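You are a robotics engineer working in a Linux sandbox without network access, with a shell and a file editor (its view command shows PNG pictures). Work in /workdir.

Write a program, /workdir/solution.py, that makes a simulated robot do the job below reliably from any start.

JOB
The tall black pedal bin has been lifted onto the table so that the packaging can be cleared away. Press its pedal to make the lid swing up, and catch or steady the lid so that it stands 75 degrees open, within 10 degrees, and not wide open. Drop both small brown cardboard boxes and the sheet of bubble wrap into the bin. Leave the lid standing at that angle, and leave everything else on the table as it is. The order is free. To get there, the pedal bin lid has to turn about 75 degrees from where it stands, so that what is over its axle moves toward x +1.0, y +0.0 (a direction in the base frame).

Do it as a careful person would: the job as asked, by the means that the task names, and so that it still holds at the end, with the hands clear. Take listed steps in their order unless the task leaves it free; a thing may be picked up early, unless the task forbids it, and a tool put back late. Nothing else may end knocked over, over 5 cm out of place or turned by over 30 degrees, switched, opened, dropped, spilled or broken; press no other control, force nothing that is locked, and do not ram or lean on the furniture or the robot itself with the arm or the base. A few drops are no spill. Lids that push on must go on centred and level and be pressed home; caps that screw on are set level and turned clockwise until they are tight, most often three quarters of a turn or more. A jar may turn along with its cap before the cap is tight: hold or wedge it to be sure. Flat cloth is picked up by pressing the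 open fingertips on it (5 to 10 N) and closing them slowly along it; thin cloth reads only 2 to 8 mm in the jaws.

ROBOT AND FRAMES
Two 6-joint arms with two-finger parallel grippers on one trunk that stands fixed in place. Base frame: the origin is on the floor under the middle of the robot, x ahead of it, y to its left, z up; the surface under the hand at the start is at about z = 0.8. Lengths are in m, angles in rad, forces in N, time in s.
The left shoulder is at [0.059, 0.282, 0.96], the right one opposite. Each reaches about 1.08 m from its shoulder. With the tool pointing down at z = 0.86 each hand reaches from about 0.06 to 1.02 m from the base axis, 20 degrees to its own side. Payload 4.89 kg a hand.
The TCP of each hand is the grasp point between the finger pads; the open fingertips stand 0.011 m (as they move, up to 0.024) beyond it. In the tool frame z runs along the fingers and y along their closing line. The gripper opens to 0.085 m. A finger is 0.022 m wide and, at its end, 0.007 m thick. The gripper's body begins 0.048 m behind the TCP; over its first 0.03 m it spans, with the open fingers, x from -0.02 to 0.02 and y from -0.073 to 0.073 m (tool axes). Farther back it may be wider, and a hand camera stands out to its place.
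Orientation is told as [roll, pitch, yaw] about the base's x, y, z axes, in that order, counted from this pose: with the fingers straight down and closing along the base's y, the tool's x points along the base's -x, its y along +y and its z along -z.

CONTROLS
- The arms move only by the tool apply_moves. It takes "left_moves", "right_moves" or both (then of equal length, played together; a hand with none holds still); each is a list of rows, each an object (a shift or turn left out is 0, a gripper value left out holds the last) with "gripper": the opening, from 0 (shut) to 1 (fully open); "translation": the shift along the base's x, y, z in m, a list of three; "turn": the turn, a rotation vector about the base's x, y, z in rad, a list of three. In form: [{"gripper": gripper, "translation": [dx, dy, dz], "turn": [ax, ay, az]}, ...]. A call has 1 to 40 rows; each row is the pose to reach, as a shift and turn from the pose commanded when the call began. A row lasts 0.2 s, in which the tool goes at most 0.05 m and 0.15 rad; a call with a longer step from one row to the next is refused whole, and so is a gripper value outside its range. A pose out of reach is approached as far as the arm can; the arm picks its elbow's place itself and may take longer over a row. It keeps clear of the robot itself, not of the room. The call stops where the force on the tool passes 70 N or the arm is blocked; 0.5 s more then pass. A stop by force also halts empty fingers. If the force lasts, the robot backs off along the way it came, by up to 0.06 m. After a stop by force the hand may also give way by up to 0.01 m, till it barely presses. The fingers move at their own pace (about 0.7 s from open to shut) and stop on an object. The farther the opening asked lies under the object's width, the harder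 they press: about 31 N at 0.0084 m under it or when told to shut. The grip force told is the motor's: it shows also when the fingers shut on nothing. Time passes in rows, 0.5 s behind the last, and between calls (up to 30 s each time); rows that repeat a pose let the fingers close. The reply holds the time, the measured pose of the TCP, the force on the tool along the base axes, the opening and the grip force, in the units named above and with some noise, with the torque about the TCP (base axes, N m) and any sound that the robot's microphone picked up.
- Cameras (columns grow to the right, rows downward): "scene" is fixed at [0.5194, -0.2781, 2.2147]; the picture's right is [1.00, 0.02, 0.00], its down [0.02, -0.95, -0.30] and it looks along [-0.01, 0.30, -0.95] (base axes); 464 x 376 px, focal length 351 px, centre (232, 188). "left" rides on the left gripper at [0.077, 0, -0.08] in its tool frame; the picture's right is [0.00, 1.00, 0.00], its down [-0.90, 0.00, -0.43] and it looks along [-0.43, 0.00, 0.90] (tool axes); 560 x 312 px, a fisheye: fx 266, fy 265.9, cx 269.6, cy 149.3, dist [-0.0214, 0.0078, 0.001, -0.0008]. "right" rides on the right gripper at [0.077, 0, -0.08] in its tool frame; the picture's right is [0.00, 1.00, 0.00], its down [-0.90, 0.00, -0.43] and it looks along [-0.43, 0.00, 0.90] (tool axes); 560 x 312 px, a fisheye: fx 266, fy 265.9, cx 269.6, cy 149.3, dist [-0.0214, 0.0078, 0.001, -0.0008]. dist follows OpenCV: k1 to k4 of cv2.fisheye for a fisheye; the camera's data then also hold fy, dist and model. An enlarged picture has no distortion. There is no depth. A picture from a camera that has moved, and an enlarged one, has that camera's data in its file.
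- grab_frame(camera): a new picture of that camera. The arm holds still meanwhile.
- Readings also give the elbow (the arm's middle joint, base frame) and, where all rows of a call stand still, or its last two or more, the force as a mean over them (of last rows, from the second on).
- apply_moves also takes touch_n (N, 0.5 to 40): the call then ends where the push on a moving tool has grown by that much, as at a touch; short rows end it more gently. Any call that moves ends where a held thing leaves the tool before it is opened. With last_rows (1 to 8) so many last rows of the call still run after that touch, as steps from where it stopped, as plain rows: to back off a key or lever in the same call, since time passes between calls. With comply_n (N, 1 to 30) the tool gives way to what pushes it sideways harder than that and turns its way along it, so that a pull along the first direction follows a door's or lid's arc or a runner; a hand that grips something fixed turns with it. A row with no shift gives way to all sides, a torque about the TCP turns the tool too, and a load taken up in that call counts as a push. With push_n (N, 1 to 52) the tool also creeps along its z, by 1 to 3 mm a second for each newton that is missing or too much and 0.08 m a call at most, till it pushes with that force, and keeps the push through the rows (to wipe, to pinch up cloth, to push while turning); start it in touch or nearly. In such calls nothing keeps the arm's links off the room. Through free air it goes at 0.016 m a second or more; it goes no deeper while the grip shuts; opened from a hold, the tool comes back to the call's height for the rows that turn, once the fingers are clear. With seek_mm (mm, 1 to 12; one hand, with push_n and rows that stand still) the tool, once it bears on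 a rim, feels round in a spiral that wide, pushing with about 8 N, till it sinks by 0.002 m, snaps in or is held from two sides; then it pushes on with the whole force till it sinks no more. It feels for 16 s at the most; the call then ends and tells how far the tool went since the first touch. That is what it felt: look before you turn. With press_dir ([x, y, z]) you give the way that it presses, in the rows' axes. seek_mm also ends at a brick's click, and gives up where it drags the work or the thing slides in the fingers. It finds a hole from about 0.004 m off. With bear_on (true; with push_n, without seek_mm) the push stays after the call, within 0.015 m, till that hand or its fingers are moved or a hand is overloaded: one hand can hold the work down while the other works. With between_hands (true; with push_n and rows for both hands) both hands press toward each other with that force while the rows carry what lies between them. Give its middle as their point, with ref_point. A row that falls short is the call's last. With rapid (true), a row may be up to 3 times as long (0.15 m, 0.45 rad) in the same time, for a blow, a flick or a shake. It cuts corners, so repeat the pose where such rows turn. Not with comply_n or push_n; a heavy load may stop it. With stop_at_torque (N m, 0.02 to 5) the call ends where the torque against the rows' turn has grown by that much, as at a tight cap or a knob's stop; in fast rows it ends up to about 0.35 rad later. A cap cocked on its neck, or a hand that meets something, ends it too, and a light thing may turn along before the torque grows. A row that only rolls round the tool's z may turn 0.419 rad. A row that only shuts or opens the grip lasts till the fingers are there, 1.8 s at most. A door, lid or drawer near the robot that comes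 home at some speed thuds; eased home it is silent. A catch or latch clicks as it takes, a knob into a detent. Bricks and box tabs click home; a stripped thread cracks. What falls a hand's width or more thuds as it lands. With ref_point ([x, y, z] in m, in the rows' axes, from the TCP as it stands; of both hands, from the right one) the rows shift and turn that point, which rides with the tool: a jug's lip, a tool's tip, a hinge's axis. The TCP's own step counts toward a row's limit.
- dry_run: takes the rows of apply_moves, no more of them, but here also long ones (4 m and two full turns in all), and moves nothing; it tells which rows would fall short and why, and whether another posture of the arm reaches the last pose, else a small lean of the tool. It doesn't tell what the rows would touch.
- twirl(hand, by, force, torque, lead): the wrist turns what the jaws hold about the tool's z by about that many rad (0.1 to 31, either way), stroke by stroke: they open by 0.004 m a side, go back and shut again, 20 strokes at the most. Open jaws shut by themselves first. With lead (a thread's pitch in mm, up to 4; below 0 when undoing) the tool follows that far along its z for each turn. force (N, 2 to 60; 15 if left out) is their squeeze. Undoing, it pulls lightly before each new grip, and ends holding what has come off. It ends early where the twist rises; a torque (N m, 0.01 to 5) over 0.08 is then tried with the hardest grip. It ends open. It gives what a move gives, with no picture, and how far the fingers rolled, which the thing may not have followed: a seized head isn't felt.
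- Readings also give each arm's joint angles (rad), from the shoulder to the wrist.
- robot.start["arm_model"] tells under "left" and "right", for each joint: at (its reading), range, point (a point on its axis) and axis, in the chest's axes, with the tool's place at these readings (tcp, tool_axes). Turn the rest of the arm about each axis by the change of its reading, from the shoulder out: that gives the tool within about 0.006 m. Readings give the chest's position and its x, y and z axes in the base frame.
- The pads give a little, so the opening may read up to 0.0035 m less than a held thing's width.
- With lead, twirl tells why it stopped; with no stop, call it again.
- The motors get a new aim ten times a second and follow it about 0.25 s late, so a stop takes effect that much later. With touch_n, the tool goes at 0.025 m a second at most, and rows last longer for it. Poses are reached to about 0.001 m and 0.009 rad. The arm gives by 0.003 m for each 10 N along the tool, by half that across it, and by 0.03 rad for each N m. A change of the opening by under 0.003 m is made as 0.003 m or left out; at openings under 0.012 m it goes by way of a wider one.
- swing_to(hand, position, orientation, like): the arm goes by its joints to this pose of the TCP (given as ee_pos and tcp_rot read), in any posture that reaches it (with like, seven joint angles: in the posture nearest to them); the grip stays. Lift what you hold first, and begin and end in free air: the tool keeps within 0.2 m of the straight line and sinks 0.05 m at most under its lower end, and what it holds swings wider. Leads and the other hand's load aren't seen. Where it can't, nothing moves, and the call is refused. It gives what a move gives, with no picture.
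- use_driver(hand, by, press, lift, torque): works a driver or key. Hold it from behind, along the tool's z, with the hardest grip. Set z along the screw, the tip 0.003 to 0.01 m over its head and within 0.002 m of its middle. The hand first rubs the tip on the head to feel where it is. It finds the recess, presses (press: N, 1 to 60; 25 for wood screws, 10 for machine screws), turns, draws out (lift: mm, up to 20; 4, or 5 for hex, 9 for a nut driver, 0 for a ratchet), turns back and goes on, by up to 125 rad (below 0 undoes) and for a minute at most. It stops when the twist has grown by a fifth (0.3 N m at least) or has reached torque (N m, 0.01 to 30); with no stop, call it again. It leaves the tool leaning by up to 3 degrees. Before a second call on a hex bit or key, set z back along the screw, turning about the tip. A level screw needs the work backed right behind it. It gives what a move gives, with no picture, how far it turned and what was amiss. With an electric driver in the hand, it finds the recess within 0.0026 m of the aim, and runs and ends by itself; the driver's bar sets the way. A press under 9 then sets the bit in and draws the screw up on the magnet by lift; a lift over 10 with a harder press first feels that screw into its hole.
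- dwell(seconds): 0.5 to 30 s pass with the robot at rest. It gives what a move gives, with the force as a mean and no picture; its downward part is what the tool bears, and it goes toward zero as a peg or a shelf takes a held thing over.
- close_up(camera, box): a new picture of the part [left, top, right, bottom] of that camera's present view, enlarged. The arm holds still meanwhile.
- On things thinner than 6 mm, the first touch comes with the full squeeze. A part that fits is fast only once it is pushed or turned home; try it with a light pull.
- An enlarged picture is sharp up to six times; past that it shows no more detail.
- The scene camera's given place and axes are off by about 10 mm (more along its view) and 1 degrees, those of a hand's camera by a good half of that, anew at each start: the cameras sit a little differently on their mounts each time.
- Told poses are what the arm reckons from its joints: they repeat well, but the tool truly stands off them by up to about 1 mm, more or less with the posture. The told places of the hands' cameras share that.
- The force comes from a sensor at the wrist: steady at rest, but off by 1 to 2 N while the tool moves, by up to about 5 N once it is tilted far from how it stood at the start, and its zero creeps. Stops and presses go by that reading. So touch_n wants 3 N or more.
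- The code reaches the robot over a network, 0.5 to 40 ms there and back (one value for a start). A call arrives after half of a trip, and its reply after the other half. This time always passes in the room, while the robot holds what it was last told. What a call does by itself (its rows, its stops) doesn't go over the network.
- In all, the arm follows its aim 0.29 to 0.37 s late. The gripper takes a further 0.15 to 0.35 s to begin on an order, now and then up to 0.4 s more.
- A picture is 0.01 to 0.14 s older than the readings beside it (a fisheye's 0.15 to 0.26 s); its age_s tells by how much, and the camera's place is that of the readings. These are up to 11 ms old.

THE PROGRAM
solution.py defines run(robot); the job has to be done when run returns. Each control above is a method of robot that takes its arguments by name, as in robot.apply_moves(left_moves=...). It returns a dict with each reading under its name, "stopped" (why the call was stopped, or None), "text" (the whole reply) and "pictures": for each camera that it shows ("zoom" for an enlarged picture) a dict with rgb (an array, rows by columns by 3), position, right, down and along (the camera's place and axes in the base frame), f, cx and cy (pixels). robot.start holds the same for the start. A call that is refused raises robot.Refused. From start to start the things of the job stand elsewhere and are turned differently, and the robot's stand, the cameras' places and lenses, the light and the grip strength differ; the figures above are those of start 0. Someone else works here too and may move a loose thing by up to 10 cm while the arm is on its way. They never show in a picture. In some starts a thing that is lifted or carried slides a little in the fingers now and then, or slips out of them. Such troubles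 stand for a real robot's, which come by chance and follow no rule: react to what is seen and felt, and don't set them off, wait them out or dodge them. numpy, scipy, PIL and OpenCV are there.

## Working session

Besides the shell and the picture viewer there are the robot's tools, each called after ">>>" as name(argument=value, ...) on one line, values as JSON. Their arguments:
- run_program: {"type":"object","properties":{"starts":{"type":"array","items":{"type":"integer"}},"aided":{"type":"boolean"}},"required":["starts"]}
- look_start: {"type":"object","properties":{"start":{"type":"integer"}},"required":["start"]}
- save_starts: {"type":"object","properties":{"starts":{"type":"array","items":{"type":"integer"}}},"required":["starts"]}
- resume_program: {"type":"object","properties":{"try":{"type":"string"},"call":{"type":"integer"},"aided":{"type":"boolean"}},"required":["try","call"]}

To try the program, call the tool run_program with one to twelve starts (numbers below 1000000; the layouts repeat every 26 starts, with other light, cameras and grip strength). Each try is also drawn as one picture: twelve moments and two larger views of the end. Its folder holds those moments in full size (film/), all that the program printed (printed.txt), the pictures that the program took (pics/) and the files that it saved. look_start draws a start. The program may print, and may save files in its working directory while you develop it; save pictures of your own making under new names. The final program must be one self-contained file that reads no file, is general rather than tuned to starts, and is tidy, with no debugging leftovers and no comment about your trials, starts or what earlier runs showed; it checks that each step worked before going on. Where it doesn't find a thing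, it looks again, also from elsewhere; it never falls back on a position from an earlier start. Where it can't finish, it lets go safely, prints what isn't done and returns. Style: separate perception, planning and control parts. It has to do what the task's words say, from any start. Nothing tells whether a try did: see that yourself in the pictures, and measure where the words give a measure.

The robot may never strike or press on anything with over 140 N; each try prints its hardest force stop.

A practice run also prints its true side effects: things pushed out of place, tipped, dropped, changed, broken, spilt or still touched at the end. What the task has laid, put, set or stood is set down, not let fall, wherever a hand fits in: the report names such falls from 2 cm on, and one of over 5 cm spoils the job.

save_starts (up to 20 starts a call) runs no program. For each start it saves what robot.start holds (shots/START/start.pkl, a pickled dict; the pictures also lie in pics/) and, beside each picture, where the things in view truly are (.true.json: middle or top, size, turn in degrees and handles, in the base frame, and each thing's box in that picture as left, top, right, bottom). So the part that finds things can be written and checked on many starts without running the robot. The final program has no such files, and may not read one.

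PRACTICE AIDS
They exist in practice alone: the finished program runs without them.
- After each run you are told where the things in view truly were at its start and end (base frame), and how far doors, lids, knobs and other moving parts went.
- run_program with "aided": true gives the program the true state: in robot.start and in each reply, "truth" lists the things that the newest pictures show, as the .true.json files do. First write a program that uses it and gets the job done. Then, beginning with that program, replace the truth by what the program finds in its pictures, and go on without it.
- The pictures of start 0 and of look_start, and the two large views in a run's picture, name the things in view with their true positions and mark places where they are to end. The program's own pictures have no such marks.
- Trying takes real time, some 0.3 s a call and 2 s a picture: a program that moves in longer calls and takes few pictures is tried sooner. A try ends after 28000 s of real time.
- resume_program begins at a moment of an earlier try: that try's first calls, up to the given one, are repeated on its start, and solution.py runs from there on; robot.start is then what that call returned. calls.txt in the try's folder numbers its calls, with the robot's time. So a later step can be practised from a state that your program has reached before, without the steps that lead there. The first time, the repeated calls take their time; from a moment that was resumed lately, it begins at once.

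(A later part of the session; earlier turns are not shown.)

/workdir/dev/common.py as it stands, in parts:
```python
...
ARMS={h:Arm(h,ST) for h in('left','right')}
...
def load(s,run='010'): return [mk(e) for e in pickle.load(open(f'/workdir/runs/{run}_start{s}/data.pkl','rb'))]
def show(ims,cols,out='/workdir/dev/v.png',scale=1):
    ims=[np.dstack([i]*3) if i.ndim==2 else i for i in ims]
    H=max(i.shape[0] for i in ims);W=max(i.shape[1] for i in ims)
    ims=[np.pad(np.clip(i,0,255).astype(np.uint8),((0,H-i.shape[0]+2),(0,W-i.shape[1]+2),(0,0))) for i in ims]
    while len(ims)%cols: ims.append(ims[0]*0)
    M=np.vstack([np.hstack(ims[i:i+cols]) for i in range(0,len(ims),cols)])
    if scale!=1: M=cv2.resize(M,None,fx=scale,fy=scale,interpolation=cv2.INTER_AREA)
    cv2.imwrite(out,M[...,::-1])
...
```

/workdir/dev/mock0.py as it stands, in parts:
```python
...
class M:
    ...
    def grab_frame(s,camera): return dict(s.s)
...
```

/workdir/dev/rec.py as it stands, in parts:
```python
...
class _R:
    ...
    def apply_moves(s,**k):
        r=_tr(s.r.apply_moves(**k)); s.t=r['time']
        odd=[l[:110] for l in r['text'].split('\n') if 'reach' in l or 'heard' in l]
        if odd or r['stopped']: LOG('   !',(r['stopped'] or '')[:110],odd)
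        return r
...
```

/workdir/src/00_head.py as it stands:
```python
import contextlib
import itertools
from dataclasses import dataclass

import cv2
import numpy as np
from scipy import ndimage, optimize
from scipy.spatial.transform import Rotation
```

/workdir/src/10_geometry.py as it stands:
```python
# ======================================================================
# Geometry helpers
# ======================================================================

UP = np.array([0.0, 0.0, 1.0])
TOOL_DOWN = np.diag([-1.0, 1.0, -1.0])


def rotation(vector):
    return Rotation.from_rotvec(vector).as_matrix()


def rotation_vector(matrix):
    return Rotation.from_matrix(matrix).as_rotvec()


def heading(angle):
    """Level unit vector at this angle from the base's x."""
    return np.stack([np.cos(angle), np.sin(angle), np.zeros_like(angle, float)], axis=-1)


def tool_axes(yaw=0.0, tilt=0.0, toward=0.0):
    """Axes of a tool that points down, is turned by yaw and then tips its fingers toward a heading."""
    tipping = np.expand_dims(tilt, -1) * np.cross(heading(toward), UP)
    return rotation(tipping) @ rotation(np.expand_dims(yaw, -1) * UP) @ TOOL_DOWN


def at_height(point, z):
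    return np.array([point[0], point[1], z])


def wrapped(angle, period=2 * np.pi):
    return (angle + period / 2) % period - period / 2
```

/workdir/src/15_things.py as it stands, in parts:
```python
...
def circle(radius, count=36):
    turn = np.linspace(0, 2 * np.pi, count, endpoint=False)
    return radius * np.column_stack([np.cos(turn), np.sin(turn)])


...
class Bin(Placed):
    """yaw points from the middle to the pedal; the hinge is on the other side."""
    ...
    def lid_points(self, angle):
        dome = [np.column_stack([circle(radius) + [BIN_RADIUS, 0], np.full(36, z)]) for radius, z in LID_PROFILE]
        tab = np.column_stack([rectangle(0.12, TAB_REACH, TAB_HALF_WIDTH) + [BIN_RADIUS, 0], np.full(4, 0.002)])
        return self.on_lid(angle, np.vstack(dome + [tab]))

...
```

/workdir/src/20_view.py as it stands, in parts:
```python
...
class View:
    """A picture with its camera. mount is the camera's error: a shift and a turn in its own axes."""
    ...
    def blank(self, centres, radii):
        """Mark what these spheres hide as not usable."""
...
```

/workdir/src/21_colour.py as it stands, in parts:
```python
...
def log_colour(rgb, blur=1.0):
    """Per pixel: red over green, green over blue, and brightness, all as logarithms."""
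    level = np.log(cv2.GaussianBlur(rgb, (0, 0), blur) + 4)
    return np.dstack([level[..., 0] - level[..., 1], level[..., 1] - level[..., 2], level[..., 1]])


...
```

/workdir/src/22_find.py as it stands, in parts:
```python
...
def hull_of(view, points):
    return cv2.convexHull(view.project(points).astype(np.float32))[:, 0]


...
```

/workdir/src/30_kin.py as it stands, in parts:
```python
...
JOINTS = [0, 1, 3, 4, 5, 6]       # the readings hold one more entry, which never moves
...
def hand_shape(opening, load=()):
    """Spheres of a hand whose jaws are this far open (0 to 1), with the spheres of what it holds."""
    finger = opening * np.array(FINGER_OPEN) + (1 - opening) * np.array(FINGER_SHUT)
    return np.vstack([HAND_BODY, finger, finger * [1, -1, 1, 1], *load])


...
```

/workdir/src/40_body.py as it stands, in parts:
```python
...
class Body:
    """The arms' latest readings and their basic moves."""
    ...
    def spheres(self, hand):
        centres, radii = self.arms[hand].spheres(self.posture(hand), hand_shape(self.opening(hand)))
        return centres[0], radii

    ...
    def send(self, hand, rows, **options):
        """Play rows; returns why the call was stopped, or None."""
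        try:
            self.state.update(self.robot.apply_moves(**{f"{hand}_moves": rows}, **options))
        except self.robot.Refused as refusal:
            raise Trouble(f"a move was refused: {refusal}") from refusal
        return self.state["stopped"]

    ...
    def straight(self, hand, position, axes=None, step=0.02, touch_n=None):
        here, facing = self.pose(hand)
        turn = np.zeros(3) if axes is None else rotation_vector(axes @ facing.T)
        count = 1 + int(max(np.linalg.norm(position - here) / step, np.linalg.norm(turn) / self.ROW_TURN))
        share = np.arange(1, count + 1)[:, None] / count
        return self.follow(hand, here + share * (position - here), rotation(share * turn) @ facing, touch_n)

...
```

```bash
cd /workdir && cat dev/pics.py; cat runs/014_start17/log.txt; cat runs/014_start17/printed.txt; ls runs/014_start17; cat runs/014_start9/log.txt
```

```text
import sys,pickle,cv2,numpy as np
exec(open('/workdir/dev/common.py').read())
run=sys.argv[1]; pat=sys.argv[2]; D=pickle.load(open(f'/workdir/runs/{run}/data.pkl','rb'))
sel=[(i,e) for i,e in enumerate(D) if (pat in e['tag'] if not pat[0].isdigit() else str(i) in pat.split(','))]
ims=[]
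for i,e in sel:
    im=np.array(e['pic']['rgb']).astype(np.uint8).copy(); H=int(sys.argv[3]) if len(sys.argv)>3 else 234; im=cv2.resize(im,(int(im.shape[1]*H/im.shape[0]),H),interpolation=cv2.INTER_AREA)
    cv2.putText(im,f"{i} t{e['state']['time']:.0f}",(3,15),0,0.5,(255,255,0),1); ims.append(im)
show(ims,int(sys.argv[4]) if len(sys.argv)>4 else 4); print(len(ims))
    0 survey
   33 find_bin Bin(0.773 0.185 279) true [0.773, 0.184, 0.972] 10.0
   33 find_things Box(0.631 -0.305 52) Box(0.368 -0.145 81) Wrap(0.689 -0.069 85) true [[0.632, -0.307, 0.834], [0.37, -0.146, 0.832], [0.694, -0.069, 0.803]]
   33 open_lid
   52 working right tilt43 az17 at[0.758, 0.02, 0.838] c4.4
   67    !  ['heard: click']
   67 look_at_lid 61.7 true 61.7
   69 look_at_lid 68.2 true 68.2
   69 working left tilt49 az54 at[0.73, 0.247, 1.372] c1.9
   75 push_lid left tilt49 az54 at[0.73, 0.247, 1.372] c1.9
   81 look_at_lid 75.9 true 75.9
   83 look_at_lid 79.8 true 79.8
   85 look_at_lid 81.6 true 81.6
  109 look_at_lid 81.6 true 81.6
  109 find_things Box(0.368 -0.145 81) Box(0.630 -0.306 52) Wrap(0.695 -0.065 90) true [[0.632, -0.307, 0.834], [0.37, -0.146, 0.832], [0.694, -0.069, 0.803]]
  109 take Box(0.368 -0.145 81)
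  117 look_at Box(0.368 -0.145 81)
  117 working right tilt0 az81 at[0.368, -0.145, 0.836] c0.0
  124 look_at Box(0.368 -0.145 81)
  124 close_on Box(0.368 -0.145 81) right tilt0 az81 at[0.368, -0.145, 0.836] c0.0
  135 drop
  135 working right tilt41 az41 at[0.771, 0.174, 1.174] c0.8 
  142 look_at_lid 81.6 true 81.6
  150    !  ['heard: thud']
  158 look_at_lid 81.6 true 81.6
  158 find_things Box(0.630 -0.306 52) Wrap(0.695 -0.065 90) true [[0.632, -0.307, 0.834], [0.813, 0.172, 0.856], [0.694, -0.069, 0.803]]
  158 take Box(0.630 -0.306 52)
  166 look_at Box(0.630 -0.306 52)
  166 working right tilt34 az-128 at[0.63, -0.306, 0.836] c2.0
  174 look_at Box(0.630 -0.305 52)
  174 close_on Box(0.630 -0.306 52) right tilt34 az-128 at[0.63, -0.306, 0.836] c2.0
  184 TROUBLE the fingers missed the box
  189 look_at_lid 81.6 true 81.6
  189 find_things Box(0.628 -0.307 52) Wrap(0.695 -0.065 90) true [[0.63, -0.308, 0.834], [0.813, 0.172, 0.856], [0.694, -0.069, 0.803]]
  189 take Box(0.628 -0.307 52)
  197 look_at Box(0.628 -0.307 52)
  197 working right tilt34 az-128 at[0.628, -0.307, 0.836] c1.9
  205 look_at Box(0.628 -0.306 52)
  205 close_on Box(0.628 -0.307 52) right tilt34 az-128 at[0.628, -0.307, 0.836] c1.9
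  215 TROUBLE the fingers missed the box
  220 look_at_lid 81.6 true 81.6
  220 find_things Box(0.626 -0.308 51) Wrap(0.695 -0.065 90) true [[0.628, -0.308, 0.834], [0.813, 0.172, 0.856], [0.694, -0.069, 0.803]]
  220 take Box(0.626 -0.308 51)
  228 look_at Box(0.626 -0.307 52)
  228 working right tilt35 az-128 at[0.626, -0.307, 0.836] c2.0
  236 look_at None
  238 look_at Box(0.593 -0.242 53)
  238 working right tilt13 az-37 at[0.593, -0.242, 0.836] c0.5
  248 look_at Box(0.598 -0.244 53)
  248 close_on Box(0.593 -0.242 53) right tilt13 az-37 at[0.593, -0.242, 0.836] c0.5
  258    ! stopped in row 7 (right hand): the held thing left the tool; the commanded pose is now the measured one ['heard: thud']
  258 TROUBLE stopped in row 7 (right hand): the held thing left the tool; the commanded pose is now the measured one
  258 drop
  258 TROUBLE the box slipped out of the fingers
  265 look_at_lid 81.6 true 81.6
  265 find_things Box(0.628 -0.253 23) Wrap(0.695 -0.065 90) true [[0.628, -0.25, 0.833], [0.813, 0.172, 0.856], [0.694, -0.069, 0.803]]
  265 take Box(0.628 -0.253 23)
  273 look_at Box(0.626 -0.249 23)
  273 working right tilt19 az-67 at[0.626, -0.249, 0.836] c0.6
  281 look_at Box(0.625 -0.249 23)
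  281 close_on Box(0.626 -0.249 23) right tilt19 az-67 at[0.626, -0.249, 0.836] c0.6
  286    !  ['heard: crack']
  291 drop
  291 working right tilt42 az42 at[0.772, 0.175, 1.178] c0.8 
  300 look_at_lid 81.6 true 81.6
  306 TROUBLE the box slipped out of the fingers
  314    !  ['heard: thud']
  314 look_at_lid 81.6 true 81.6
  314 find_things Wrap(0.695 -0.065 90) true [[0.304, -0.232, 0.833], [0.813, 0.172, 0.856], [0.694, -0.069, 0.803]]
  314 take Wrap(0.695 -0.065 90)
  322 look_at Wrap(0.689 -0.067 86)
  322 working right tilt4 az-3 at[0.679, -0.066, 0.828] c0.3
  331 look_at Wrap(0.689 -0.067 84)
  331 close_on Wrap(0.689 -0.067 86) right tilt4 az-3 at[0.679, -0.066, 0.828] c0.3
  337    ! stopped in row 7 (right hand): the force on the tool changed by as much as was asked; the commanded pose now l []
  347 drop
  347 working right tilt40 az39 at[0.752, 0.159, 1.138] c1.4 
  353 look_at_lid 81.6 true 81.6
  373 look_at_lid 81.6 true 81.6
  373 find_things None true [[0.304, -0.232, 0.833], [0.813, 0.172, 0.856], [0.766, 0.201, 0.874]]
  373 search
  406 find_things Box(0.305 -0.228 -12) None true [[0.304, -0.232, 0.833], [0.813, 0.172, 0.856], [0.766, 0.201, 0.874]]
  406 look_at_lid 81.6 true 81.6
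  406 find_things None true [[0.304, -0.232, 0.833], [0.813, 0.172, 0.856], [0.766, 0.201, 0.874]]
  406 search
  476 find_things None true [[0.304, -0.232, 0.833], [0.813, 0.172, 0.856], [0.766, 0.201, 0.874]]
  476 look_at_lid 81.6 true 81.6
  476 find_things None true [[0.304, -0.232, 0.833], [0.813, 0.172, 0.856], [0.766, 0.201, 0.874]]
  476 end cpu 65 lid 81.6
Looking again, as the fingers missed the box.
Looking again, as the fingers missed the box.
Looking again, as stopped in row 7 (right hand): the held thing left the tool; the commanded pose is now the measured one.
Looking again, as the box slipped out of the fingers.
Looking again, as the box slipped out of the fingers.
Not done: 1 box not seen into the bin.
The lid stands at 81.6 degrees.
calls.txt
data.pkl
film
film.png
log.txt
pics
printed.txt
solution.py
state.pkl
    0 survey
   33 find_bin Bin(0.630 0.317 -1) true [0.632, 0.318, 0.972] 90.0
   33 find_things Box(0.660 -0.099 21) Box(0.449 0.050 44) Wrap(0.640 0.080 85) true [[0.662, -0.098, 0.834], [0.451, 0.051, 0.832], [0.644, 0.081, 0.803]]
   33 open_lid
   52 working right tilt46 az91 at[0.786, 0.276, 0.842] c11.6
   69    !  ['heard: click']
   69 look_at_lid 63.7 true 63.7
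   69 working left tilt80 az-122 at[0.552, 0.248, 1.31] c2.9
   78 push_lid left tilt80 az-122 at[0.552, 0.248, 1.31] c2.9
   83 look_at_lid 76.6 true 76.6
   85 look_at_lid 80.8 true 80.8
   86 look_at_lid 81.3 true 81.3
  114 look_at_lid 81.3 true 81.3
  114 find_things Box(0.660 -0.099 21) Box(0.450 0.050 44) Wrap(0.640 0.080 85) true [[0.662, -0.098, 0.834], [0.451, 0.051, 0.832], [0.644, 0.081, 0.803]]
  114 take Box(0.660 -0.099 21)
  122 look_at Box(0.662 -0.098 21)
  122 working right tilt0 az-69 at[0.662, -0.098, 0.836] c0.0
  129 look_at Box(0.662 -0.098 21)
  129 close_on Box(0.662 -0.098 21) right tilt0 az-69 at[0.662, -0.098, 0.836] c0.0
  139    ! stopped in row 4 (right hand): the held thing left the tool; the commanded pose is now the measured one []
  139 TROUBLE stopped in row 4 (right hand): the held thing left the tool; the commanded pose is now the measured one
  139 drop
  139 TROUBLE the box slipped out of the fingers
  146 look_at_lid 81.3 true 81.3
  146 find_things Box(0.675 -0.106 22) Box(0.450 0.050 43) Wrap(0.640 0.080 85) true [[0.677, -0.105, 0.834], [0.451, 0.051, 0.832], [0.644, 0.081, 0.803]]
  146 take Box(0.675 -0.106 22)
  156 look_at Box(0.677 -0.105 22)
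  156 working right tilt0 az-68 at[0.677, -0.105, 0.836] c0.0
  164 look_at Box(0.677 -0.104 22)
  164 close_on Box(0.677 -0.105 22) right tilt0 az-68 at[0.677, -0.105, 0.836] c0.0
  174 drop
  174 working right tilt52 az86 at[0.638, 0.315, 1.168] c1.0 
  188 look_at_lid 81.3 true 81.3
  195    !  ['heard: thud']
  205 look_at_lid 81.3 true 81.3
  205 find_things Box(0.450 0.050 43) Wrap(0.640 0.080 85) true [[0.635, 0.288, 0.857], [0.451, 0.051, 0.832], [0.644, 0.081, 0.803]]
  205 take Box(0.450 0.050 43)
  213 look_at Box(0.450 0.049 44)
  213 working left tilt13 az-46 at[0.45, 0.049, 0.836] c0.2
  220 look_at Box(0.450 0.050 44)
  220 close_on Box(0.450 0.049 44) left tilt13 az-46 at[0.45, 0.049, 0.836] c0.2
  231 drop
  231 working left tilt41 az-125 at[0.64, 0.319, 1.16] c0.8 
  240 look_at_lid 81.3 true 81.3
  248    !  ['heard: thud']
  256 look_at_lid 81.3 true 81.3
  256 find_things Wrap(0.640 0.080 85) true [[0.636, 0.288, 0.857], [0.69, 0.359, 0.858], [0.644, 0.081, 0.803]]
  256 take Wrap(0.640 0.080 85)
  264 look_at Wrap(0.640 0.081 85)
  264 working right tilt4 az-5 at[0.63, 0.08, 0.828] c0.3
  273 look_at Wrap(0.639 0.082 85)
  273 close_on Wrap(0.640 0.081 85) right tilt4 az-5 at[0.63, 0.08, 0.828] c0.3
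  279    ! stopped in row 7 (right hand): the force on the tool changed by as much as was asked; the commanded pose now l []
  290 drop
  290 working right tilt48 az84 at[0.634, 0.279, 1.146] c2.0 
  298 look_at_lid 81.3 true 81.3
  318 look_at_lid 81.2 true 81.2
  318 find_things None true [[0.636, 0.288, 0.857], [0.69, 0.359, 0.858], [0.616, 0.256, 0.876]]
  318 end cpu 42 lid 81.2
```

```bash
cd /workdir && cat > dev/t20.py <<'E'
exec(open('/workdir/dev/common.py').read())
RUNS=['013_start0']+['014_start%d'%s for s in (9,21,4,17,3,23)]
def lidviews(run):
    D=pickle.load(open(f'/workdir/runs/{run}/data.pkl','rb')); S=pickle.load(open(f'/workdir/runs/{run}/state.pkl','rb'))
    out=[]
    for e in D:
        if 'look_at_lid' in e['tag']:
            v=View(e['cam'],e['pic'],S['mounts']['scene']); v.colour=log_colour(v.rgb)-S['colours']['scene'].astype(np.float32)
            for h,a in ARMS.items():
                c,r=a.spheres(np.array(e['state'][h+'_joint angles'])[JOINTS],hand_shape(min(1,e['state'][h+'_finger_gap']/0.085)))
                v.blank(c[0],r+0.008)
            out.append((v,Bin(*e['bin']),np.radians(e['truth']['pedal bin lid']['now']),e['tag']))
    return out
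if __name__=='__main__':
    ims=[]
    for run in RUNS:
        L=lidviews(run)
        for v,b,a,tag in (L[0],L[-1]):
            im=v.rgb.copy(); im[v.usable==0]=im[v.usable==0]*0.6+[60,0,0]
            im=im.astype(np.uint8)
            h=hull_of(v,b.lid_points(a))
            for p in h: cv2.circle(im,tuple(np.rint(p).astype(int)),1,(0,255,0),-1)
            print(run,v.size,np.degrees(a))
            ims.append(cv2.resize(im,(int(im.shape[1]*340/im.shape[0]),340),interpolation=cv2.INTER_AREA))
    show(ims,4)
E
python3 dev/t20.py
```

```text
013_start0 [464 376] 68.2
013_start0 [464 376] 81.3
014_start9 [464 376] 63.70000000000001
014_start9 [464 376] 81.2
014_start21 [464 376] 61.1
014_start21 [464 376] 81.3
014_start4 [464 376] 61.7
014_start4 [464 376] 81.40000000000002
014_start17 [464 376] 61.7
014_start17 [464 376] 81.6
014_start3 [464 376] 68.2
014_start3 [464 376] 81.6
014_start23 [464 376] 65.4
014_start23 [464 376] 81.7
```

View /workdir/dev/v.png

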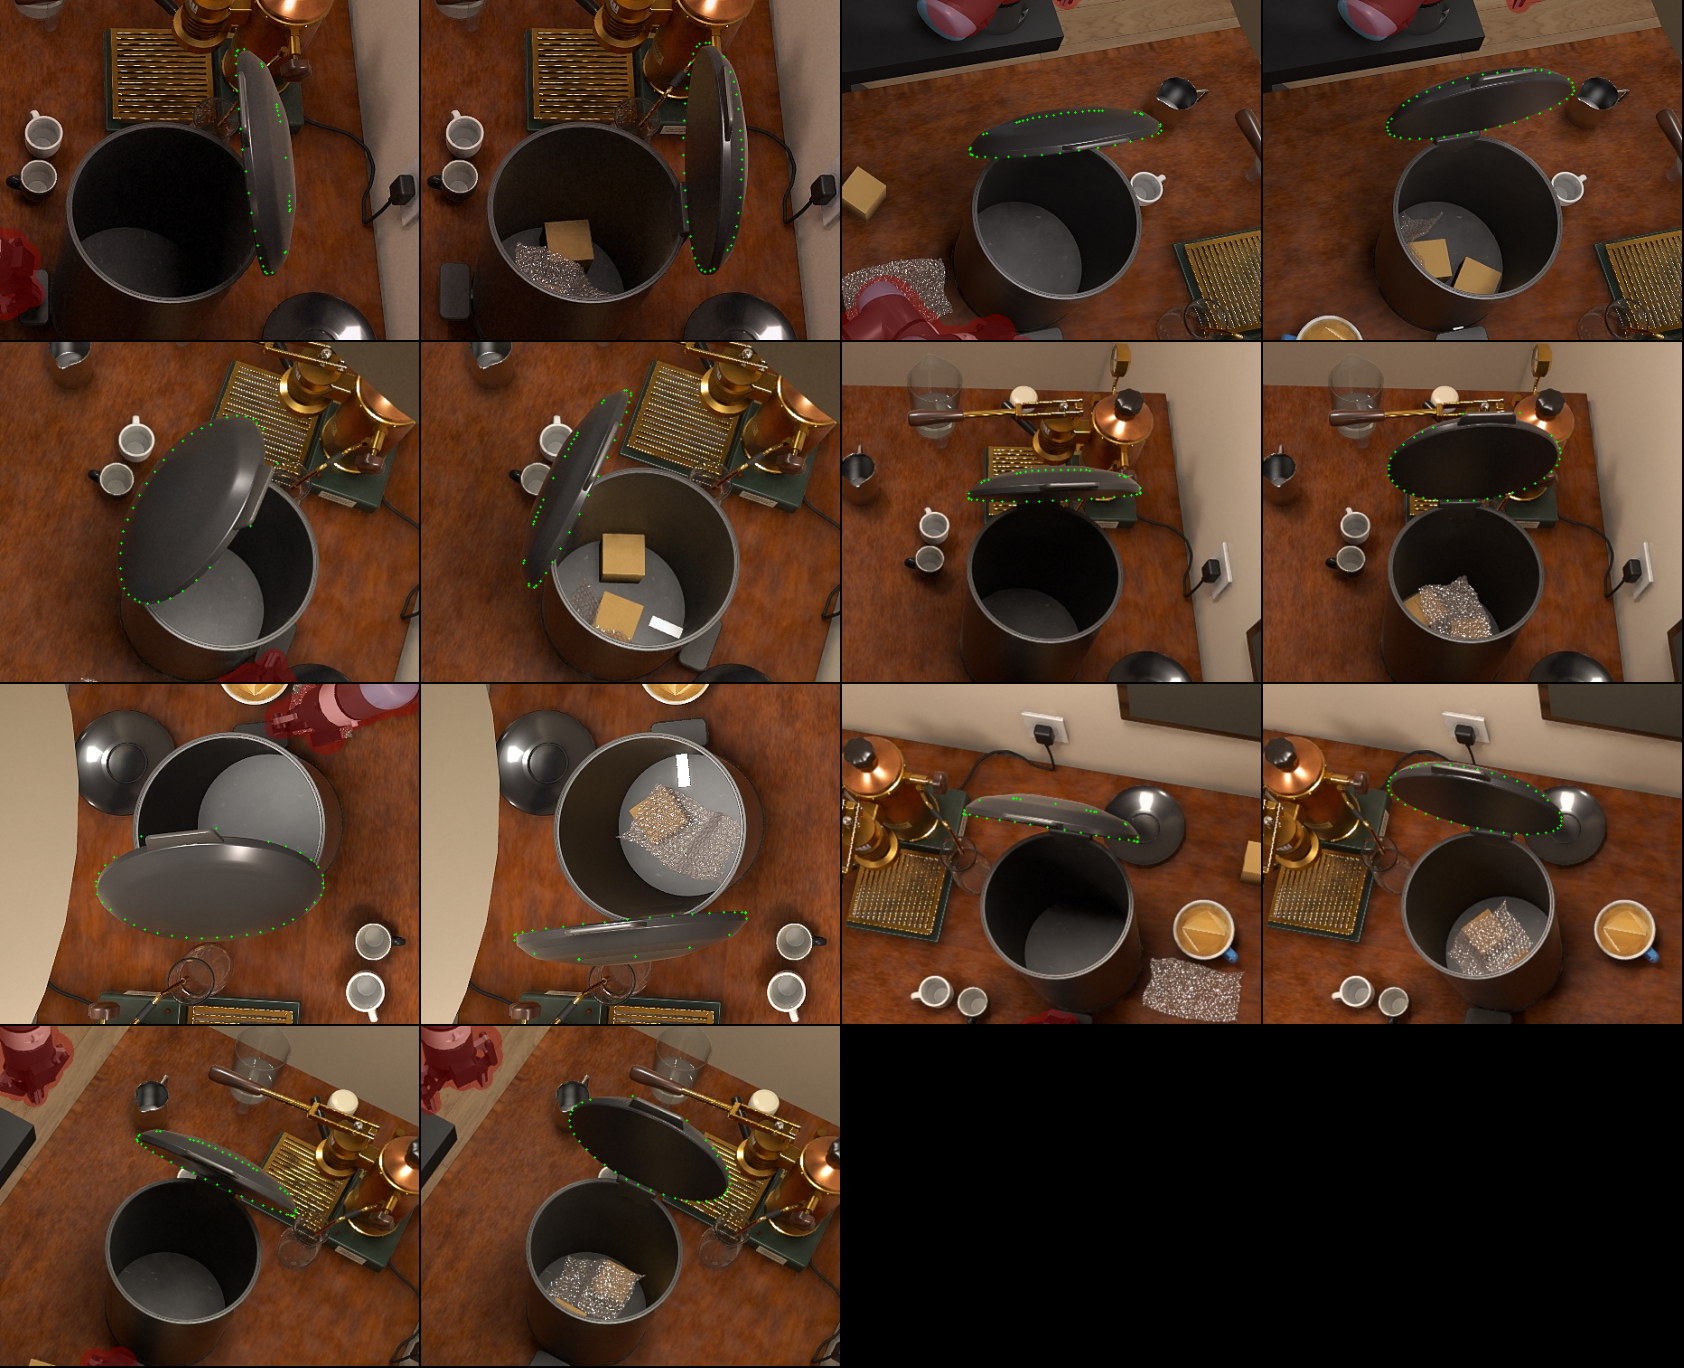

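```bash
cd /workdir && python3 dev/pics.py 014_start17 look_at_lid 280 5
```

```text
17
```

View /workdir/dev/v.png

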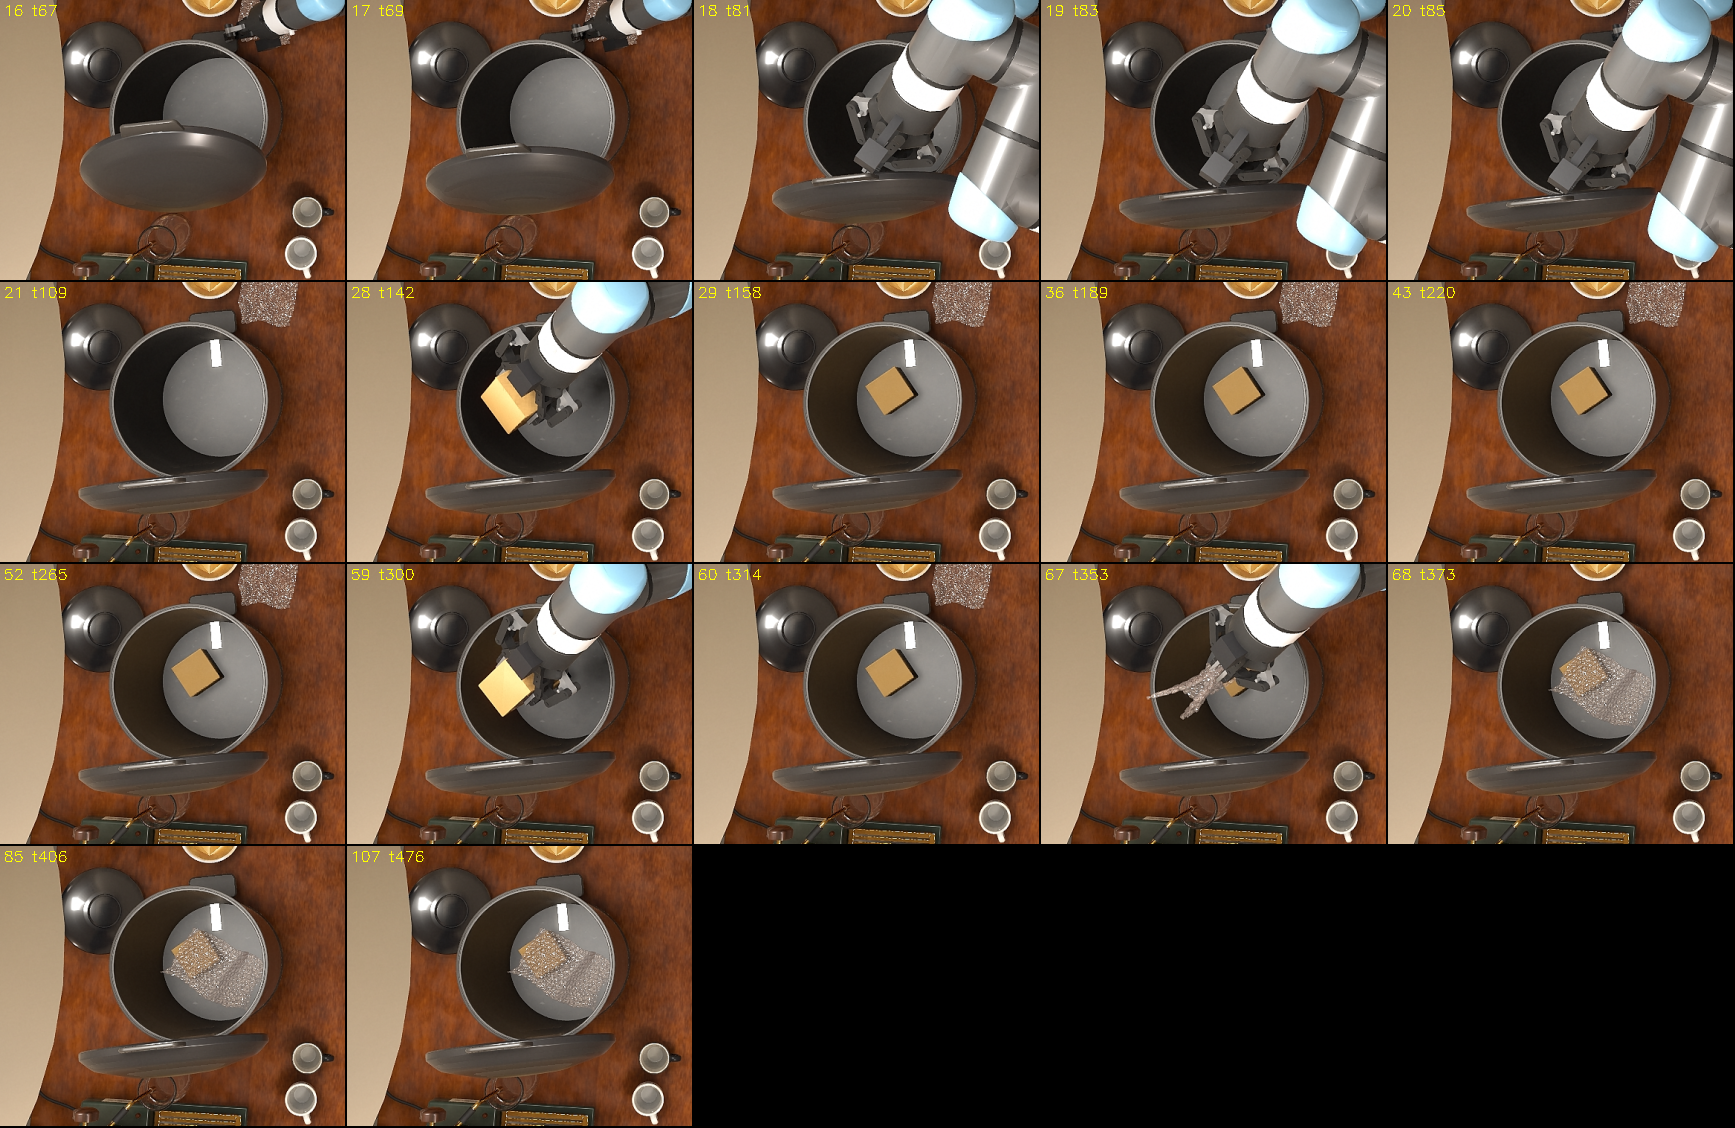

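```bash
cd /workdir && sed -n 1,200p runs/014_start17/calls.txt | cut -c1-170 | awk 'NR>=50 && NR<=135' ; python3 - <<'E'
import pickle
for run in ['014_start17','014_start9','014_start21','014_start4','014_start3','014_start23','013_start0']:
    D=pickle.load(open(f'/workdir/runs/{run}/data.pkl','rb'))
    for i,e in enumerate(D):
        if e['tag'].startswith('drop'):
            s=e['state']; print(run,i,s['time'],[(h,s[h+'_finger_gap'],s[h+'_finger_force']) for h in('left','right') if s[h+'_finger_gap']<0.084])
D=pickle.load(open(f'/workdir/runs/014_start17/data.pkl','rb'))
for i in (52,59,60): 
    for k,v in D[i]['truth'].items():
        if 'box' in k: print(i,k,v)
E
```

```text
50 116.9 s grab_frame
51 119.6 s apply_moves
52 124.5 s apply_moves
53 124.5 s grab_frame
54 128.4 s apply_moves
55 130.2 s apply_moves
56 132.6 s apply_moves
57 134.7 s apply_moves
58 142.5 s apply_moves
59 142.6 s close_up
60 147.0 s apply_moves
61 149.8 s apply_moves
62 151.9 s apply_moves
63 158.1 s apply_moves
64 158.1 s close_up
65 158.2 s close_up
66 158.2 s close_up
67 158.3 s close_up
68 158.3 s close_up
69 166.3 s apply_moves
70 166.3 s grab_frame
71 169.0 s apply_moves
72 173.8 s apply_moves
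73 173.9 s grab_frame
74 177.8 s apply_moves
75 179.6 s apply_moves
76 181.8 s apply_moves
77 184.5 s apply_moves
78 189.1 s apply_moves
79 189.2 s close_up
80 189.2 s close_up
81 189.2 s close_up
82 189.3 s close_up
83 189.3 s close_up
84 197.2 s apply_moves
85 197.2 s grab_frame
86 199.8 s apply_moves
87 204.7 s apply_moves
88 204.7 s grab_frame
89 208.6 s apply_moves
90 210.4 s apply_moves
91 212.7 s apply_moves
92 215.3 s apply_moves
93 220.0 s apply_moves
94 220.0 s close_up
95 220.0 s close_up
96 220.1 s close_up
97 220.1 s close_up
98 220.2 s close_up
99 228.0 s apply_moves
100 228.0 s grab_frame
101 230.7 s apply_moves
102 235.7 s apply_moves
103 235.7 s grab_frame
104 237.8 s apply_moves
105 237.8 s grab_frame
106 243.3 s apply_moves
107 248.2 s apply_moves
108 248.2 s grab_frame
109 251.9 s apply_moves
110 253.7 s apply_moves
111 256.2 s apply_moves
112 258.0 s apply_moves
113 263.1 s apply_moves
114 265.3 s apply_moves
115 265.3 s close_up
116 265.4 s close_up
117 265.4 s close_up
118 265.5 s close_up
119 265.5 s close_up
120 273.2 s apply_moves
121 273.3 s grab_frame
122 275.9 s apply_moves
123 280.7 s apply_moves
124 280.8 s grab_frame
125 284.7 s apply_moves
126 286.5 s apply_moves
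127 288.9 s apply_moves
128 291.0 s apply_moves
129 299.6 s apply_moves
130 299.6 s close_up
131 303.9 s apply_moves
132 305.7 s apply_moves
133 311.9 s apply_moves
134 313.8 s apply_moves
135 313.8 s close_up
014_start17 28 142.5 [('right', 0.068, 41.6)]
014_start17 59 299.6 [('right', 0.0578, 30.6)]
014_start17 67 353.4 [('right', 0.0083, 41.4)]
014_start9 34 187.7 [('right', 0.0707, 19.8)]
014_start9 42 240.5 [('left', 0.0715, 20.0)]
014_start9 50 298.4 [('right', 0.0088, 20.3)]
014_start21 28 136.2 [('right', 0.0704, 28.7)]
014_start21 36 181.5 [('right', 0.0694, 29.5)]
014_start21 44 235.8 [('right', 0.0088, 29.9)]
014_start4 28 145.4 [('left', 0.0687, 29.2)]
014_start4 36 194.7 [('right', 0.0699, 28.7)]
014_start4 44 252.6 [('left', 0.0087, 29.3)]
014_start3 27 140.8 [('right', 0.0713, 33.3)]
014_start3 35 191.8 [('right', 0.072, 33.1)]
014_start3 43 250.3 [('right', 0.0084, 34.4)]
014_start23 27 148.0 [('left', 0.0734, 18.5)]
014_start23 35 195.9 [('right', 0.0677, 20.6)]
014_start23 43 251.5 [('right', 0.0088, 20.7)]
013_start0 27 136.9 [('right', 0.0672, 30.3)]
013_start0 35 186.8 [('left', 0.0685, 30.0)]
013_start0 43 240.6 [('right', 0.0088, 30.0)]
52 tamper box {'name': 'tamper box', 'centre': [0.628, -0.25, 0.833], 'size': [0.068, 0.066, 0.068], 'yaw': 23.0, 'tilt': 90, 'foot_top_z': [0.8, 0.866]}
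52 basket box {'name': 'basket box', 'centre': [0.813, 0.172, 0.856], 'size': [0.068, 0.068, 0.064], 'yaw': 38.0, 'tilt': 0, 'foot_top_z': [0.824, 0.888]}
52 tamper box lid {'name': 'tamper box lid', 'centre': [0.642, -0.283, 0.837], 'handles': [[0.643, -0.286, 0.865]], 'moves': 'turns', 'axis': [0.92, 0.39, 0.0], 'pivot': [0.642, -0.282, 0.801], 'now': 3.2, 'shut_open': [0.0, 150.0]}
52 basket box lid {'name': 'basket box lid', 'centre': [0.811, 0.175, 0.888], 'handles': [[0.793, 0.198, 0.89]], 'moves': 'turns', 'axis': [0.79, 0.61, 0.0], 'pivot': [0.834, 0.146, 0.889], 'now': -0.0, 'shut_open': [0.0, 150.0]}
59 tamper box {'name': 'tamper box', 'centre': [0.777, 0.179, 1.248], 'size': [0.068, 0.066, 0.068], 'yaw': -48.0, 'tilt': 151, 'foot_top_z': [1.203, 1.294]}
59 basket box {'name': 'basket box', 'centre': [0.813, 0.172, 0.856], 'size': [0.068, 0.068, 0.064], 'yaw': 38.0, 'tilt': 0, 'foot_top_z': [0.824, 0.888]}
59 tamper box lid {'name': 'tamper box lid', 'centre': [0.762, 0.165, 1.219], 'handles': [[0.742, 0.148, 1.23]], 'moves': 'turns', 'axis': [0.67, -0.74, 0.01], 'pivot': [0.786, 0.187, 1.202], 'now': 3.3, 'shut_open': [0.0, 150.0]}
59 basket box lid {'name': 'basket box lid', 'centre': [0.811, 0.175, 0.888], 'handles': [[0.793, 0.198, 0.89]], 'moves': 'turns', 'axis': [0.79, 0.61, 0.0], 'pivot': [0.834, 0.146, 0.889], 'now': -0.0, 'shut_open': [0.0, 150.0]}
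60 tamper box {'name': 'tamper box', 'centre': [0.304, -0.232, 0.833], 'size': [0.068, 0.066, 0.068], 'yaw': 77.0, 'tilt': 90, 'foot_top_z': [0.8, 0.866]}
60 basket box {'name': 'basket box', 'centre': [0.813, 0.172, 0.856], 'size': [0.068, 0.068, 0.064], 'yaw': 38.0, 'tilt': 0, 'foot_top_z': [0.824, 0.888]}
60 tamper box lid {'name': 'tamper box lid', 'centre': [0.255, -0.221, 0.833], 'handles': [[0.241, -0.217, 0.809]], 'moves': 'turns', 'axis': [0.23, 0.97, 0.0], 'pivot': [0.271, -0.224, 0.865], 'now': 28.1, 'shut_open': [0.0, 150.0]}
60 basket box lid {'name': 'basket box lid', 'centre': [0.811, 0.175, 0.888], 'handles': [[0.793, 0.198, 0.89]], 'moves': 'turns', 'axis': [0.79, 0.61, 0.0], 'pivot': [0.834, 0.146, 0.889], 'now': -0.0, 'shut_open': [0.0, 150.0]}
```

```bash
cd /workdir && cp solution.py dev/solution_014.py && cat > solution.py <<'E'
import numpy as np
def run(robot):
    def g(o,n=3):
        r=robot.apply_moves(right_moves=[{"gripper":o/0.085}]*n)
        print('ask %.4f gap %.4f force %.1f'%(o,r['right_finger_gap'],r['right_finger_force']),np.round(r['right_wrist_force'],1),[l for l in r['text'].split('\n') if 'heard' in l],r['stopped'],r['time'])
    for o in (0.078,0.075,0.072,0.069,0.066,0.063,0.060,0.057,0.054,0.051): g(o)
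    g(0.051,10)
    robot.grab_frame(camera='right')
    g(0.085); 
    for o in (0.070,0.067,0.064): g(o)
    g(0.085); g(0.066); g(0.066,10)
    g(0.085); g(0.064); g(0.064,10)
E
```

```text
(no output)
```

>>> resume_program(try="014_start17", call=74)

```text
start 17: the program ran to its end; ended at 213 s after 22 calls; force stops 0; side effects: tamper box is still touched; tamper box lid is still touched; picture: runs/015_start17/film.png
truly, at the start (base frame, m): pedal middle [0.798, 0.036, 0.839], turned to -0.0 degrees (shut 0.0, open 6.0); pedal bin lid middle [0.773, 0.183, 1.163], turned to -0.0 degrees (shut 0.0, open 94.0); tamper box middle [0.632, -0.307, 0.834], turned 52.0 degrees; pedal bin middle [0.773, 0.184, 0.972], turned 10.0 degrees; bubble wrap middle [0.694, -0.069, 0.803], its own corners [[0.645, 0.028, 0.809], [0.647, -0.167, 0.809], [0.753, -0.17, 0.803], [0.745, 0.029, 0.803]], 100% lying open; basket box middle [0.37, -0.146, 0.832], turned 81.0 degrees; brew lever middle [0.647, 0.57, 1.048], turned to -0.0 degrees (shut 0.0, open 62.0); tamper box lid middle [0.629, -0.304, 0.868], turned to -0.0 degrees (shut 0.0, open 150.0); espresso cup middle [0.575, 0.36, 0.828], turned 180.0 degrees; basket box lid middle [0.366, -0.145, 0.864], turned to -0.0 degrees (shut 0.0, open 150.0); tamper cap middle [0.61, -0.48, 0.858], turned -90.0 degrees; espresso cup middle [0.59, 0.45, 0.828], turned 110.0 degrees
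truly, at the end (base frame, m): pedal middle [0.798, 0.036, 0.839], turned to -0.0 degrees (shut 0.0, open 6.0); pedal bin lid middle [0.753, 0.303, 1.276], turned to 81.6 degrees (shut 0.0, open 94.0); tamper box middle [0.625, -0.314, 0.834], turned 51.0 degrees; pedal bin middle [0.773, 0.184, 0.972], turned 10.0 degrees; bubble wrap middle [0.694, -0.069, 0.803], its own corners [[0.645, 0.028, 0.809], [0.647, -0.167, 0.809], [0.753, -0.17, 0.803], [0.745, 0.029, 0.803]], 100% lying open; basket box middle [0.813, 0.172, 0.856], turned 38.0 degrees; tamper box lid middle [0.622, -0.311, 0.868], turned to -0.0 degrees (shut 0.0, open 150.0); coffee tamper middle [0.61, -0.48, 0.831], turned -90.0 degrees; tamper cap middle [0.61, -0.48, 0.858], turned -90.0 degrees; tamping mat middle [0.61, -0.48, 0.803], turned -86.0 degrees; teaspoon middle [0.765, -0.51, 0.807], turned -10.0 degrees; marker pen middle [0.909, -0.304, 0.805], turned 121.0 degrees; latte cup middle [0.806, -0.079, 0.839], turned -90.0 degrees; marker cap middle [0.952, -0.278, 0.805], turned 121.0 degrees; sugar bowl middle [0.79, -0.595, 0.82], turned -90.0 degrees; cotton cord middle [0.976, -0.339, 0.805]
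truly, parts that move: pedal turns from 0 (shut) to 6 (open) degrees: -0 at the start, -0 to 6.5 on the way, -0 at the end; pedal bin lid turns from 0 (shut) to 94 (open) degrees: -0 at the start, -0 to 81.6 on the way, 81.6 at the end; brew lever turns from 0 (shut) to 62 (open) degrees: -0 at the start, -0 to -0 on the way, -0 at the end; tamper box lid turns from 0 (shut) to 150 (open) degrees: -0 at the start, -0 to 0.1 on the way, -0 at the end; basket box lid turns from 0 (shut) to 150 (open) degrees: -0 at the start, -0 to -0 on the way, -0 at the end; steam knob turns from 0 (shut) to 120 (open) degrees: 0 at the start, 0 to 0 on the way, 0 at the end; steam wand turns from 0 (shut) to 55 (open) degrees: -0 at the start, -0 to -0 on the way, -0 at the end
ask 0.0780 gap 0.0818 force 11.9 [1.7 0.  5.1] [] None 179.6
ask 0.0750 gap 0.0799 force 20.3 [1.9 0.6 7.5] [] None 181.2
ask 0.0720 gap 0.0795 force 34.3 [1.3 1.7 8.5] [] None 182.9
ask 0.0690 gap 0.0795 force 34.5 [1.5 1.3 8.8] [] None 184.1
ask 0.0660 gap 0.0792 force 33.9 [ 1.7 -0.6  8.2] [] None 185.3
ask 0.0630 gap 0.0792 force 33.4 [1.4 0.1 8.2] [] None 186.6
ask 0.0600 gap 0.0792 force 33.1 [ 1.5 -0.1  8.4] [] None 187.8
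ask 0.0570 gap 0.0789 force 32.5 [1.4 0.2 8.6] [] None 189.0
ask 0.0540 gap 0.0789 force 31.3 [1.4 0.2 8.6] [] None 190.3
ask 0.0510 gap 0.0789 force 31.1 [1.4 0.3 8.9] [] None 191.5
ask 0.0510 gap 0.0785 force 30.8 [1.2 0.2 9.2] [] None 194.1
ask 0.0850 gap 0.0851 force 0.1 [1.1 0.  0.3] [] None 196.0
ask 0.0700 gap 0.0766 force 21.3 [ 0.9 -0.5  2.8] [] None 198.7
ask 0.0670 gap 0.0759 force 35.9 [1.  0.7 3.4] [] None 200.1
ask 0.0640 gap 0.0759 force 35.3 [1.1 0.4 3.4] [] None 201.3
ask 0.0850 gap 0.0851 force 0.0 [ 1.5 -0.1 -0.2] [] None 203.0
ask 0.0660 gap 0.0756 force 33.2 [1.9 0.1 1.9] [] None 204.6
ask 0.0660 gap 0.0756 force 32.1 [1.7 0.4 2.4] [] None 207.2
ask 0.0850 gap 0.0851 force 0.0 [ 1.  -0.4 -0.4] [] None 208.9
ask 0.0640 gap 0.0663 force 6.5 [ 0.9 -0.4 -0.4] [] None 210.5
ask 0.0640 gap 0.0663 force 6.7 [ 0.9 -0.3 -0.2] [] None 213.1
```

```bash
cd /workdir && cat > dev/e8.py <<'E'
def run(robot):
    robot.start.setdefault('arm_model',None)
    import pickle
    st=dict(pickle.load(open('/workdir/shots/17/start.pkl','rb'))) if False else None
    b=Body.__new__(Body); b.robot=robot; b.state=dict(robot.start)
    b.state.update(robot.dwell(seconds=0.5))
    def g(o,n=3):
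        b.send('right',[{"gripper":o/0.085}]*n); r=b.state
        print('  ask %.4f gap %.4f force %.1f'%(o,r['right_finger_gap'],r['right_finger_force']),np.round(r['right_wrist_force'],1),[l for l in r['text'].split('\n') if 'heard' in l])
    P=np.array([0.632,-0.307,0])
    for yaw,z,last in PLAN:
        ax=tool_axes(np.radians(yaw))
        b.straight('right',at_height(P,0.93),ax,step=0.03); b.straight('right',at_height(P,z),ax,step=0.02)
        print('yaw',yaw,'z',z)
        for o in np.arange(0.068,last,-0.0031): g(o)
        g(0.085); b.straight('right',at_height(P,0.93),ax,step=0.03)
PLAN=[(52,0.850,0.058),(52,0.836,0.058),(-38,0.850,0.058),(-38,0.836,0.058),(52,0.850,0.045),(-38,0.850,0.045)]
E
cat src/00_head.py src/05_const.py src/10_geometry.py src/30_kin.py src/40_body.py dev/e8.py > solution.py
```

```text
(no output)
```

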